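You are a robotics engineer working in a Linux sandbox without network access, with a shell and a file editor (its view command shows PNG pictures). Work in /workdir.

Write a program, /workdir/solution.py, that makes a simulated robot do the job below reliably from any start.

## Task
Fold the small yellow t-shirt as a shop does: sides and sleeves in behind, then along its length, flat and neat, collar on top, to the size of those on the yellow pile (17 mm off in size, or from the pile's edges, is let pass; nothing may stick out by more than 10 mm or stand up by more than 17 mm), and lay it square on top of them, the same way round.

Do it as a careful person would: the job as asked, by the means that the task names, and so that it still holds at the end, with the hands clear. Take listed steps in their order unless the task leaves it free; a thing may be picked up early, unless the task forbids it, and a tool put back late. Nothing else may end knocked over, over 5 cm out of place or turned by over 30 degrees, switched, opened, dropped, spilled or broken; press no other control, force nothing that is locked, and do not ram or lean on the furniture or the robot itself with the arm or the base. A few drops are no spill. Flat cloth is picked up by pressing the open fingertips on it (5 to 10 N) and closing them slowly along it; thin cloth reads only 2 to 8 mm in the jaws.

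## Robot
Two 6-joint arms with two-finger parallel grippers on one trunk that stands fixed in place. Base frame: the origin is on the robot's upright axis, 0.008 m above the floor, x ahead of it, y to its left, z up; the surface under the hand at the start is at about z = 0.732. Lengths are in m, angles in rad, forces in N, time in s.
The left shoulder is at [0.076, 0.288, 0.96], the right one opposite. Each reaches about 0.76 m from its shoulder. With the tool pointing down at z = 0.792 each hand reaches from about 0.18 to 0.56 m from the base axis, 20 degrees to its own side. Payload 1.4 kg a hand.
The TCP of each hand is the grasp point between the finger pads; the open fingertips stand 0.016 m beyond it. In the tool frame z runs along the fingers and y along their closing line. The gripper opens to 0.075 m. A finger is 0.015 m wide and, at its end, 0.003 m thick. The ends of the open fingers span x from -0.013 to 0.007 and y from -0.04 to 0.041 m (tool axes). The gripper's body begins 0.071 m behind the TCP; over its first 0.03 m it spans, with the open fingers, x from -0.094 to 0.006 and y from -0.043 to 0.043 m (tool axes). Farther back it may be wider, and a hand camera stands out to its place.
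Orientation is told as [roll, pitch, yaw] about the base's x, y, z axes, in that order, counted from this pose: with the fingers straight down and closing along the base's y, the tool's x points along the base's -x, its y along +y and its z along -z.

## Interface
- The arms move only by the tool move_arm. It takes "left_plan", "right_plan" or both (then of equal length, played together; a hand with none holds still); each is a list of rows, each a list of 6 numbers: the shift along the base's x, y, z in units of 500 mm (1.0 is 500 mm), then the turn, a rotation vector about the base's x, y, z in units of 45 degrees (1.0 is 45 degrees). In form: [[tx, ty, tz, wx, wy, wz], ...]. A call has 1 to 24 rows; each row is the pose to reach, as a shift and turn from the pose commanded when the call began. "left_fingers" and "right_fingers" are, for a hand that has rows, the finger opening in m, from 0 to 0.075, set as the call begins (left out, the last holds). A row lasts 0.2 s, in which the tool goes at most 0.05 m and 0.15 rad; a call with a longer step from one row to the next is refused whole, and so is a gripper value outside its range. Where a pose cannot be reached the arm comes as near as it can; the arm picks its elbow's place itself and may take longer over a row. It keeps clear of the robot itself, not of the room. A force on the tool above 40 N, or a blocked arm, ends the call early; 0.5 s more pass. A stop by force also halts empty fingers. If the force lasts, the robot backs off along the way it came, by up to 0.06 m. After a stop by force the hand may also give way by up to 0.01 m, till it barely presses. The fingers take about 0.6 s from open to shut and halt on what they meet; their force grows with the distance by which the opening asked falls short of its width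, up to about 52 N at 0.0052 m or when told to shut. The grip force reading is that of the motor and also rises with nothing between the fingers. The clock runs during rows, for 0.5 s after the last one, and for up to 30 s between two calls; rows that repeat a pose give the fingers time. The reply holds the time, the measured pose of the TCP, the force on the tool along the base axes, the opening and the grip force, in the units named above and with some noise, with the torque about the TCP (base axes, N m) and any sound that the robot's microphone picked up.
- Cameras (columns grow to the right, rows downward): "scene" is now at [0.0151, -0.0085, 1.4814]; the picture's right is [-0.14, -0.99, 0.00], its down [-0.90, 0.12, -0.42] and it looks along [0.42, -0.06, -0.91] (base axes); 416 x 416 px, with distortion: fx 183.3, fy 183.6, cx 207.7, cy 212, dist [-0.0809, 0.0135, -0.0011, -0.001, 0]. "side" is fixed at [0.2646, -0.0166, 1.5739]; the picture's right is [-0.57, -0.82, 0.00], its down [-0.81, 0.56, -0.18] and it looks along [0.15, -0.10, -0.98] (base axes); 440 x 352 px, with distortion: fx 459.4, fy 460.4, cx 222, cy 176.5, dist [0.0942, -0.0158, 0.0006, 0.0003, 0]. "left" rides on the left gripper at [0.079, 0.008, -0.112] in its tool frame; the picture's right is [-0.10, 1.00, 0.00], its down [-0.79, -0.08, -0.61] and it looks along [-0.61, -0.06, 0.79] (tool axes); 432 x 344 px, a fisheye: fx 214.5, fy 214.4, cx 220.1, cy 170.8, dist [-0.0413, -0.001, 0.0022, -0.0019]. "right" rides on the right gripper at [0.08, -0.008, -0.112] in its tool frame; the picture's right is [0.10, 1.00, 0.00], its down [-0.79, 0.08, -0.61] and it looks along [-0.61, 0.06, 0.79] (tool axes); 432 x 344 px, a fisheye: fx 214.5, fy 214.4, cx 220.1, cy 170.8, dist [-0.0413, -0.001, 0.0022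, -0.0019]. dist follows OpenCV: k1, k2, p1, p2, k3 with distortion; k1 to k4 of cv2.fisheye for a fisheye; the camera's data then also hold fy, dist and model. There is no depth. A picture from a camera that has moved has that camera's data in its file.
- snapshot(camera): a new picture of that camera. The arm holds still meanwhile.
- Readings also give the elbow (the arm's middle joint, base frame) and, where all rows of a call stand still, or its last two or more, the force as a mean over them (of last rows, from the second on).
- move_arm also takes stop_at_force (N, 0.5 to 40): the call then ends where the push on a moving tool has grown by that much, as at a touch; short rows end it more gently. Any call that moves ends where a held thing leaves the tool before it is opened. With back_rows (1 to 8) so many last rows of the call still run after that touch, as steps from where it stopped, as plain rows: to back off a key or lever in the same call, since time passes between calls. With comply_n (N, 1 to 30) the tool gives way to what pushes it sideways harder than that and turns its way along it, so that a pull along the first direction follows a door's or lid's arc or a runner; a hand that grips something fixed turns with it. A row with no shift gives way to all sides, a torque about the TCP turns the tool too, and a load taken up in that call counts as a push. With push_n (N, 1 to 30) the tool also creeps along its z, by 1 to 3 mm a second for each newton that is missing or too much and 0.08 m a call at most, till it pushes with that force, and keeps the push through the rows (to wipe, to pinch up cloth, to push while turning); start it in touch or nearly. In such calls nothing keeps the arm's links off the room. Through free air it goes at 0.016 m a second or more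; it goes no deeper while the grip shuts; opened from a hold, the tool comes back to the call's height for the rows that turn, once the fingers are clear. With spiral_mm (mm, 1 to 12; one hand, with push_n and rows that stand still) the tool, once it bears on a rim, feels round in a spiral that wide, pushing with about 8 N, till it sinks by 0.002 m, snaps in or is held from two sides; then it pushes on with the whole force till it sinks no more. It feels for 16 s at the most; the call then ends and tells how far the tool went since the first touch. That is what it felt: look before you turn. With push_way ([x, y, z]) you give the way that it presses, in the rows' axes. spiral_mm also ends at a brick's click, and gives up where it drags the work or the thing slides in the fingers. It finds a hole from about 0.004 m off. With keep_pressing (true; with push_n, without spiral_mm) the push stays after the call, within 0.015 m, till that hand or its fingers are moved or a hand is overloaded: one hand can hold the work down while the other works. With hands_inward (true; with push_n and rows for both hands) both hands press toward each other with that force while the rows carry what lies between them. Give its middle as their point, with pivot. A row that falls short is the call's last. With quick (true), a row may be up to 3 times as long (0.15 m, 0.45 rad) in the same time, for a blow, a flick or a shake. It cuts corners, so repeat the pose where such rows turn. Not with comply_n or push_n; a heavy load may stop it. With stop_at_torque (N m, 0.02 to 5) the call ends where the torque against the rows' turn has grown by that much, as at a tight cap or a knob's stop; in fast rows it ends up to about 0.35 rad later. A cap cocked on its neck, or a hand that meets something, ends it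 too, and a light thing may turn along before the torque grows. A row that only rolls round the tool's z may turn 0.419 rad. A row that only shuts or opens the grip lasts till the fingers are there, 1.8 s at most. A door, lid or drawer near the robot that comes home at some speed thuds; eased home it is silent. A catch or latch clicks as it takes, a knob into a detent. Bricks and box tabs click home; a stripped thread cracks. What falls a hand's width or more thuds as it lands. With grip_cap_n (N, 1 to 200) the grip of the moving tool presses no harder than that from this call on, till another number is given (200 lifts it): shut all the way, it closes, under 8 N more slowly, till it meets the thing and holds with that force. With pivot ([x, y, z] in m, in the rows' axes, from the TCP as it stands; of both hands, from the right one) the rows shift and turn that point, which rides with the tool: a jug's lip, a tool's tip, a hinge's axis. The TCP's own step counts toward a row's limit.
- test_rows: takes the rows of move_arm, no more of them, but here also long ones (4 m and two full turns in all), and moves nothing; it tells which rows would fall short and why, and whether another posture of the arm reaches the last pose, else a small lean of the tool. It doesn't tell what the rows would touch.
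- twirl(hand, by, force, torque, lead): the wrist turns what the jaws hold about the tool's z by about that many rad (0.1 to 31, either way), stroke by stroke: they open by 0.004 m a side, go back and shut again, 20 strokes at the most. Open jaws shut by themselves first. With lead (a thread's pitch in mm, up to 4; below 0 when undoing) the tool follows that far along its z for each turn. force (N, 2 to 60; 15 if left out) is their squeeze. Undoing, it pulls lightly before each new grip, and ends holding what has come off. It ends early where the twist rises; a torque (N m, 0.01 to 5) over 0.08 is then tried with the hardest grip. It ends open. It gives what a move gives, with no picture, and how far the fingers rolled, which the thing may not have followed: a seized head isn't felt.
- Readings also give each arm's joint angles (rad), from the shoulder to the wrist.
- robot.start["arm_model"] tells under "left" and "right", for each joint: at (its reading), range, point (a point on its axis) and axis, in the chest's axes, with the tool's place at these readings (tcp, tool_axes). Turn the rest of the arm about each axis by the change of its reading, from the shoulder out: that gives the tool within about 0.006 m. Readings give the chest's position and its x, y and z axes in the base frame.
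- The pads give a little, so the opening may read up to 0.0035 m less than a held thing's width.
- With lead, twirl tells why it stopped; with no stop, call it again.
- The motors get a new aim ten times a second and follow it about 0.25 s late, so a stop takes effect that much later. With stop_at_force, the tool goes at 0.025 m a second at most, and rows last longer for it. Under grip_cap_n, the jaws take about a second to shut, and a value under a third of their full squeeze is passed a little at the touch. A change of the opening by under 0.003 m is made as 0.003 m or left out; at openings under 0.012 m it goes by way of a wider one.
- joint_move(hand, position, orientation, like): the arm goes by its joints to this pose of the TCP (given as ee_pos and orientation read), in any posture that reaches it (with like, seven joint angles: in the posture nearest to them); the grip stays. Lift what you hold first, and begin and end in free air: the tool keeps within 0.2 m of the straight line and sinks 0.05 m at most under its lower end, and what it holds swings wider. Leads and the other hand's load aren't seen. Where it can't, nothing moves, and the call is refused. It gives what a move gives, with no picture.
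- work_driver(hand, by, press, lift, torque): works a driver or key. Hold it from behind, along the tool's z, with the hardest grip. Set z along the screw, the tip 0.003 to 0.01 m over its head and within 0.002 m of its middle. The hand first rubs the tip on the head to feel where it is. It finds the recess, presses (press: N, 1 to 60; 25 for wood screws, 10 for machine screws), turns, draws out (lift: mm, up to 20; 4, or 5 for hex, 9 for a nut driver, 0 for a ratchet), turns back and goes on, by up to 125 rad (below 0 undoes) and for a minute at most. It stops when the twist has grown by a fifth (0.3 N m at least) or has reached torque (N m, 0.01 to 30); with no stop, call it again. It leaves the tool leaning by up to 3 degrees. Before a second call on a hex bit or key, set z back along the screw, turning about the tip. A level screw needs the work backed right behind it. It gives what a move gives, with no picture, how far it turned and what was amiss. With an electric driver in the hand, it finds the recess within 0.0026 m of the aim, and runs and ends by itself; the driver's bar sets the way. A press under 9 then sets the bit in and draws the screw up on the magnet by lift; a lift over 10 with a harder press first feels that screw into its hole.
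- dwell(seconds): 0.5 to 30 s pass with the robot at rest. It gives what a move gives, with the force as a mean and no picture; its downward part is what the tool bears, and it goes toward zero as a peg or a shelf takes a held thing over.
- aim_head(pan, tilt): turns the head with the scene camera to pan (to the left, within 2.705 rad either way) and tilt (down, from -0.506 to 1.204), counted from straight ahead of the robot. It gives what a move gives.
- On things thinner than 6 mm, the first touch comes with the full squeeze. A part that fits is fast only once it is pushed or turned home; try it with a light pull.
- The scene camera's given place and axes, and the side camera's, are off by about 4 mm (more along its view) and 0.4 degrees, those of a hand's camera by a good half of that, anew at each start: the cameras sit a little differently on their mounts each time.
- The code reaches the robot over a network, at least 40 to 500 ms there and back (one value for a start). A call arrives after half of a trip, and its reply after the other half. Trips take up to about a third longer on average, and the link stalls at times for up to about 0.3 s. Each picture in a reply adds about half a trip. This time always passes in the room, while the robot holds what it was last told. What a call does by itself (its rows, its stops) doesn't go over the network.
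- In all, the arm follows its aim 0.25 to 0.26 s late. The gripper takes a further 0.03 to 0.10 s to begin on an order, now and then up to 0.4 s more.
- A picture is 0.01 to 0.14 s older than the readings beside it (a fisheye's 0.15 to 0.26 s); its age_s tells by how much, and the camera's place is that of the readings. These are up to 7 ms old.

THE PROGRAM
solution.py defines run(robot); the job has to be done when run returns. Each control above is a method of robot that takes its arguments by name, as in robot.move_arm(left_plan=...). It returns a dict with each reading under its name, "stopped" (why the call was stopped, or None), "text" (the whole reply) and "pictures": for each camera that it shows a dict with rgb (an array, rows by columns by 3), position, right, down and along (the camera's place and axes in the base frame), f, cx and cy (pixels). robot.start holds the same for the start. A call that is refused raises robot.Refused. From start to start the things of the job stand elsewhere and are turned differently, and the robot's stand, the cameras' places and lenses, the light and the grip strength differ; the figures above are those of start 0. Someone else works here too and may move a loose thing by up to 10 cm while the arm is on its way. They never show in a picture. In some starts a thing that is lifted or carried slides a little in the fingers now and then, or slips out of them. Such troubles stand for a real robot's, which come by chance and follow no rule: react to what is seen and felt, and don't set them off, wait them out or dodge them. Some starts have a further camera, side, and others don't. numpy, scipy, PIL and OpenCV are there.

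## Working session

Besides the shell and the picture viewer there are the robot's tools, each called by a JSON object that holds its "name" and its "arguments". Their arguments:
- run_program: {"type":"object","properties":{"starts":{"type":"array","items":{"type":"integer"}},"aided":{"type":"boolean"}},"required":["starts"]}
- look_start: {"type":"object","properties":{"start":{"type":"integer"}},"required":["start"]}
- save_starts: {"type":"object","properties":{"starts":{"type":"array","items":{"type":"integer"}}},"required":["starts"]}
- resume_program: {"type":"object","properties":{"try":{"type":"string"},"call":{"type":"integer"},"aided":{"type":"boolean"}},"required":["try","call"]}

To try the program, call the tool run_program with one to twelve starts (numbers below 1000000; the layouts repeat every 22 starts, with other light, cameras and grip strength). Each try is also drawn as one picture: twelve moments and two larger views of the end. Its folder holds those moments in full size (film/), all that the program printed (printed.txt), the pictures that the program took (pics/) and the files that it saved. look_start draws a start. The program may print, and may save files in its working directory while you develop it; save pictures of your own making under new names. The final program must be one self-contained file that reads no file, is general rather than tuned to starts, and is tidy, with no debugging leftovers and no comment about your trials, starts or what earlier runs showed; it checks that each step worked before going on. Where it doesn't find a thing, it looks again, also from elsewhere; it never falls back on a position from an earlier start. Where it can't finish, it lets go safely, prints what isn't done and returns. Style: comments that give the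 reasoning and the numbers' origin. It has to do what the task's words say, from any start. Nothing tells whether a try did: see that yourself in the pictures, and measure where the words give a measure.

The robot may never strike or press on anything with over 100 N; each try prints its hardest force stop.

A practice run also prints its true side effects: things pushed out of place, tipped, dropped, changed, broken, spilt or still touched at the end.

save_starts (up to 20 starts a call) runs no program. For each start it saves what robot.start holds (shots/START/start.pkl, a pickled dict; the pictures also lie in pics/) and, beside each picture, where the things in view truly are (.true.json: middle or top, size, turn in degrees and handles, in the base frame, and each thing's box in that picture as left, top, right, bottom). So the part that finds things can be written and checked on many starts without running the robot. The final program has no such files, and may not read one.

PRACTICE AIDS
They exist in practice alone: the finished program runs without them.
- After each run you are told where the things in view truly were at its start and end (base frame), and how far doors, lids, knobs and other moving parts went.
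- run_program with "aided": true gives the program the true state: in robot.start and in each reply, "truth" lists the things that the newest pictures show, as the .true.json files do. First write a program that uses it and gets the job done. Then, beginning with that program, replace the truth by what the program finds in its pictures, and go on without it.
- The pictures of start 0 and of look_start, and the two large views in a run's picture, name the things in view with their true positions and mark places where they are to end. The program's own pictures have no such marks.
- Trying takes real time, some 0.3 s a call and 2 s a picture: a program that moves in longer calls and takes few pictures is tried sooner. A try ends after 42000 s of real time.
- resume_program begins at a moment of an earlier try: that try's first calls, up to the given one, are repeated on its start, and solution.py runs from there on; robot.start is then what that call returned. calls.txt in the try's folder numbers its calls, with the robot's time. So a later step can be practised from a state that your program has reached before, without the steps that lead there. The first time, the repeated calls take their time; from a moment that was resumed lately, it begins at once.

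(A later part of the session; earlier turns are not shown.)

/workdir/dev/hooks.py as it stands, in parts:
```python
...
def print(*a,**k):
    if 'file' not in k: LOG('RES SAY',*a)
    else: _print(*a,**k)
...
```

View /tmp/a.png

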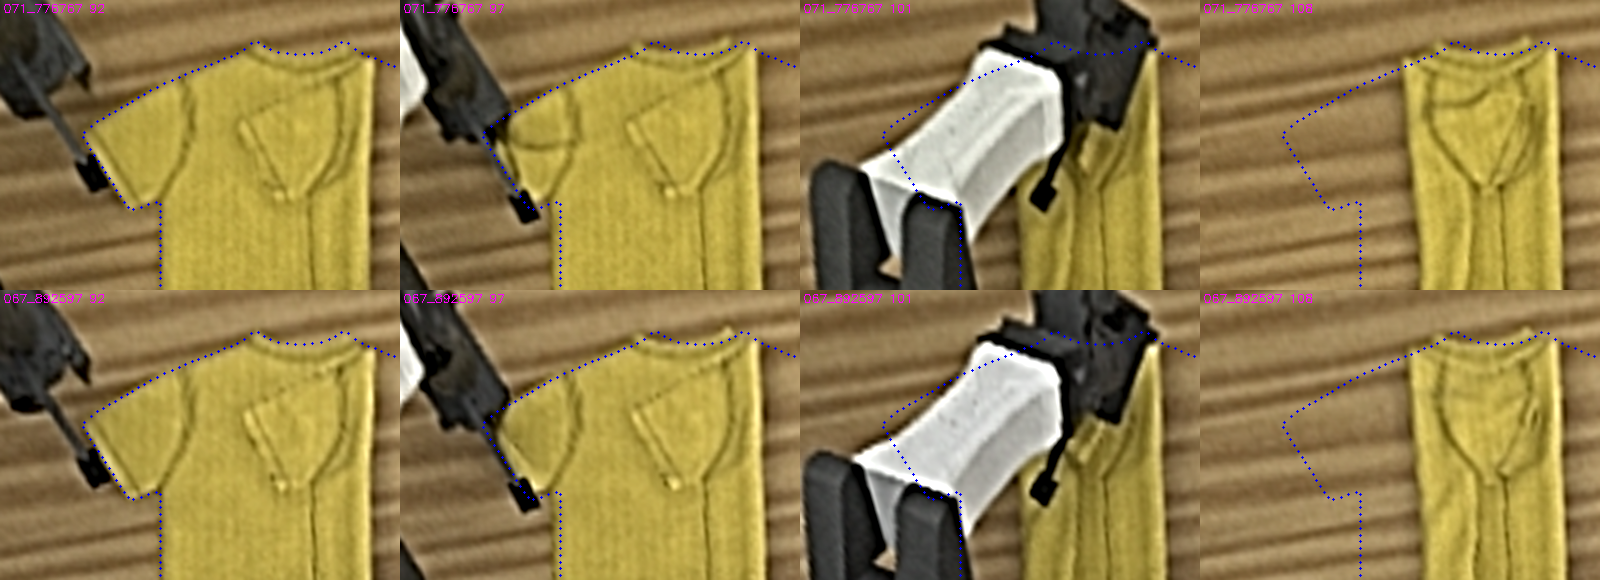

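```bash
cd /workdir && ls -d runs/*/log.txt | sed 's/runs\/\(...\).*/\1/' | uniq -c; python3 - <<'E'
import glob,re
for f in sorted(glob.glob('runs/0[4-6]*/log.txt'))[-70:]:
    t=open(f).read().splitlines()
    p=[re.sub(r'\s+',' ',l[l.index('pinched')+8:]) for l in t if 'pinched' in l]; s=[re.sub(r'\s+',' ',l[l.index('strip'):]) for l in t if 'strip [' in l]
    print(f[5:-8].ljust(16),' | '.join(p),'||',s[0][:30] if s else '')
E
```

```text
      6 007
      8 010
     12 011
      8 012
      8 013
      8 014
     12 015
      1 016
      4 017
     12 019
      1 020
      1 021
      1 022
      1 023
      1 024
     12 025
      1 026
      1 027
      1 028
     12 029
     12 030
     12 031
      1 032
      1 033
     12 034
      1 035
      1 036
      1 037
      1 038
      1 039
      1 040
     12 041
     12 042
     12 043
     12 044
     10 046
     12 047
      1 048
      1 049
     12 050
     12 051
     10 052
      1 053
      1 054
     12 055
      1 056
     12 068
047_start14      -1 r 3.2 -0.0 [322 219] | 1 l 3.2 -0.0 [324 218] || strip [164 176] [84 83 84 87 9
047_start15      -1 r 2.9 -0.0 [326 218] | 1 l 2.9 -0.0 [322 219] || strip [168 179] [84 86 86 88 9
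047_start18      -1 r 3.5 -0.0 [324 221] | 1 l 3.1 -0.0 [322 218] || strip [168 176] [87 85 85 88 9
047_start3       -1 r 3.2 0.0 [326 220] | 1 l 3.1 -0.0 [320 218] || strip [162 177] [83 82 83 87 9
047_start4       -1 r 3.2 -0.0 [326 217] | 1 l 3.2 -0.0 [329 215] || strip [166 179] [85 84 85 90 9
047_start5       -1 r 3.0 -0.0 [326 217] | 1 l 3.2 -0.0 [326 219] || strip [163 177] [83 82 84 87 9
047_start6       -1 l 3.5 -0.0 [319 219] | 1 l 3.2 -0.0 [326 213] || strip [163 175] [82 83 83 87 8
048_start12       || 
049_start12       || 
050_start22      -1 r 3.2 -0.0 [324 213] | 1 l 3.2 -0.0 [323 221] || strip [168 176] [88 85 84 88 9
050_start23      -1 l 2.9 -0.0 [319 220] | 1 l 3.1 -0.0 [321 218] || strip [170 172] [86 85 85 86 8
050_start24      -1 r 2.9 -0.0 [324 221] | 1 l 2.9 -0.0 [319 219] || strip [169 175] [87 85 85 88 9
050_start25      -1 r 3.0 0.0 [325 219] | 1 l 3.2 -0.0 [321 219] || strip [163 175] [84 82 83 87 8
050_start27      -1 r 3.3 -0.0 [328 216] | 1 l 3.0 -0.0 [326 219] || strip [164 177] [84 83 83 88 9
050_start29      -1 l 2.7 -0.0 [324 218] | 1 l 3.0 -0.0 [324 218] || strip [164 178] [84 84 82 88 9
050_start31      -1 r 3.0 -0.0 [330 214] | 1 l 3.0 -0.0 [327 218] || strip [163 181] [83 84 85 88 9
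050_start32      -1 l 2.1 -0.0 [322 217] | 1 l 3.1 -0.0 [319 217] || strip [162 173] [85 82 82 87 8
050_start33      -1 r 3.2 -0.0 [322 218] | 1 l 3.2 -0.0 [323 219] || strip [159 176] [80 82 85 85 8
050_start34      -1 r 3.1 -0.0 [326 222] | 1 r 3.0 -0.0 [319 219] || strip [167 173] [85 84 84 86 8
050_start36      -1 r 3.0 -0.0 [322 219] | 1 l 3.2 -0.0 [320 220] || strip [168 176] [85 86 85 88 9
050_start37      -1 r 3.0 -0.0 [326 218] | 1 l 2.7 -0.0 [325 220] || strip [162 177] [87 83 81 89 9
051_start11      -1 r 3.2 -0.0 [323 218] | 1 l 3.2 -0.0 [323 220] || strip [162 175] [83 83 83 86 8
051_start22      -1 r 3.2 -0.0 [322 219] | 1 l 3.2 -0.0 [325 214] || strip [167 180] [85 85 85 89 9
051_start24      -1 r 3.2 -0.0 [323 221] | 1 l 3.2 -0.0 [322 218] || strip [247 185] [123 116 107 9
051_start25      -1 r 3.2 -0.0 [324 219] | 1 l 3.2 -0.0 [320 219] || strip [175 180] [86 88 87 90 9
051_start27      -1 r 3.0 -0.0 [327 219] | -1 r 3.3 126 [384 104] | 1 l 3.0 -0.0 [321 217] || strip [211 209] [89 121 122 11
051_start29      -1 l 3.0 -0.0 [323 222] | 1 l 3.4 -0.0 [322 218] | 1 l 3.8 100 [369 136] | 1 l 3.8 84 [353 151] || strip [197 158] [68 110 83 61 
051_start3       -1 r 3.1 0.0 [327 220] | 1 l 2.9 -0.0 [318 218] || strip [162 178] [82 82 83 87 9
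051_start31      -1 r 3.0 -0.0 [327 218] | 1 l 3.0 -0.0 [327 217] || strip [249 191] [123 116 109 1
051_start33      -1 r 2.9 -0.0 [325 219] | 1 l 2.9 -0.0 [323 219] || strip [164 176] [83 83 84 87 9
051_start34      -1 r 3.0 -0.0 [326 219] | 1 r 3.2 -0.0 [322 213] || strip [165 178] [82 83 85 89 8
051_start5       -1 r 3.2 -0.0 [326 216] | 1 l 3.0 -0.0 [326 218] || strip [164 178] [86 83 84 88 9
051_start9       -1 r 3.0 -0.0 [330 212] | 1 l 3.0 -0.0 [326 218] || strip [164 179] [88 83 84 89 9
052_start22      -1 r 3.2 245 [325 220] | 1 l 3.2 245 [323 219] | 1 l 6.4 134 [317 76] || 
052_start24      -1 r 3.2 245 [321 221] | -1 r 2.2 116 [319 64] | 1 l 2.9 245 [323 222] || strip [168 166] [85 83 84 83 8
052_start25      -1 r 2.9 245 [324 220] | -1 r 4.5 150 [317 84] || 
052_start27      -1 r 3.0 245 [327 219] | -1 r 3.3 170 [322 152] | 1 l 3.0 245 [327 221] || strip [156 187] [79 82 85 91 9
052_start29      -1 l 2.7 245 [322 220] | 1 l 3.0 245 [322 217] | 1 l 2.3 198 [317 181] || strip [173 179] [85 87 88 89 8
052_start31      -1 r 3.0 245 [328 217] | 1 l 3.0 245 [327 217] | 1 l 3.3 120 [317 65] || strip [161 183] [80 84 85 88 9
052_start33      -1 r 3.1 245 [325 220] | -1 r 3.4 245 [331 216] | 1 l 2.9 245 [322 219] || strip [163 177] [84 83 83 88 9
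052_start34      -1 r 3.1 245 [325 219] | 1 r 3.0 245 [321 215] | 1 r 3.1 112 [320 57] | 1 r 2.3 88 [321 42] | 1 r 3.1 70 [322 24] || strip [152 169] [58 69 58 69 8
052_start5       -1 r 3.2 245 [327 217] | 1 l 3.2 245 [327 219] | 1 l 2.5 245 [329 215] || strip [166 176] [85 84 84 88 9
052_start9       -1 r 3.2 245 [332 212] | -1 r 2.1 106 [319 56] | -1 r 3.2 88 [272 53] | -1 r 3.5 78 [204 39] || 
053_start31       || 
054_start24       || 
055_start26      -1 r 3.3 245 [329 215] | 1 l 3.2 245 [329 216] || strip [167 180] [85 86 85 90 9
055_start28      -1 l 3.6 245 [320 216] | 1 l 3.1 245 [324 214] || strip [169 176] [87 85 86 88 8
055_start283     -1 r 3.0 245 [325 216] | 1 l 3.0 245 [324 220] || strip [160 177] [80 84 83 88 9
055_start30      -1 r 2.9 245 [323 218] | 1 l 3.0 245 [321 219] || strip [164 177] [84 83 83 87 9
055_start35      -1 r 3.1 245 [323 221] | 1 l 3.1 245 [316 219] || strip [169 174] [86 84 81 87 8
055_start38      -1 r 3.1 245 [327 218] | 1 l 3.1 245 [322 219] || strip [156 178] [83 81 81 88 9
055_start39      -1 r 3.2 245 [329 220] | 1 l 3.2 245 [322 223] || strip [164 179] [84 84 85 87 9
055_start40      -1 r 3.0 245 [323 220] | 1 l 3.1 245 [322 222] || strip [165 173] [85 83 82 87 8
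055_start42      -1 l 2.8 245 [319 220] | 1 l 3.0 245 [320 218] || strip [169 171] [87 84 84 86 8
055_start43      -1 r 2.9 245 [325 218] | 1 l 2.9 245 [320 219] || strip [165 174] [85 83 83 86 8
055_start45      -1 l 3.1 245 [319 218] | 1 l 2.8 245 [322 222] || strip [164 173] [84 83 80 86 9
055_start59      -1 r 3.1 245 [325 216] | 1 l 2.8 245 [323 220] || strip [159 178] [80 82 82 88 9
056_start5        || 
068_start26      -1 r 3.1 245 [326 218] | 1 l 3.3 245 [328 216] || strip [169 168] [85 85 83 85 8
068_start28      -1 l 2.9 245 [321 216] | 1 l 3.1 245 [323 218] || strip [170 168] [87 85 83 85 8
068_start283     -1 r 3.0 245 [324 219] | 1 l 3.0 245 [321 219] || strip [168 170] [85 84 83 86 8
068_start30      -1 r 3.0 245 [323 214] | 1 l 3.1 245 [320 221] || strip [169 168] [86 84 82 83 8
068_start35      -1 r 3.7 245 [326 221] | 1 l 2.0 245 [317 221] || strip [164 177] [84 84 83 87 9
068_start38      -1 r 3.3 245 [327 217] | 1 l 3.1 245 [321 220] || strip [166 168] [84 83 82 84 8
068_start39      -1 r 3.2 245 [322 218] | 1 l 3.2 245 [323 225] || strip [170 172] [87 85 85 86 8
068_start40      -1 r 3.2 245 [322 220] | 1 l 3.2 245 [321 221] || strip [168 164] [86 82 82 82 8
068_start42      -1 l 2.8 245 [322 219] | 1 l 3.0 245 [321 219] || strip [168 169] [87 83 83 85 8
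068_start43      -1 r 3.2 245 [326 219] | 1 l 2.9 245 [321 219] || strip [167 167] [86 84 82 84 8
068_start45      -1 l 2.9 245 [319 220] | 1 l 2.9 245 [319 218] || strip [169 167] [87 84 83 84 8
068_start59      -1 r 2.8 245 [326 218] | 1 l 2.8 245 [322 223] || strip [172 168] [87 86 83 86 8
```

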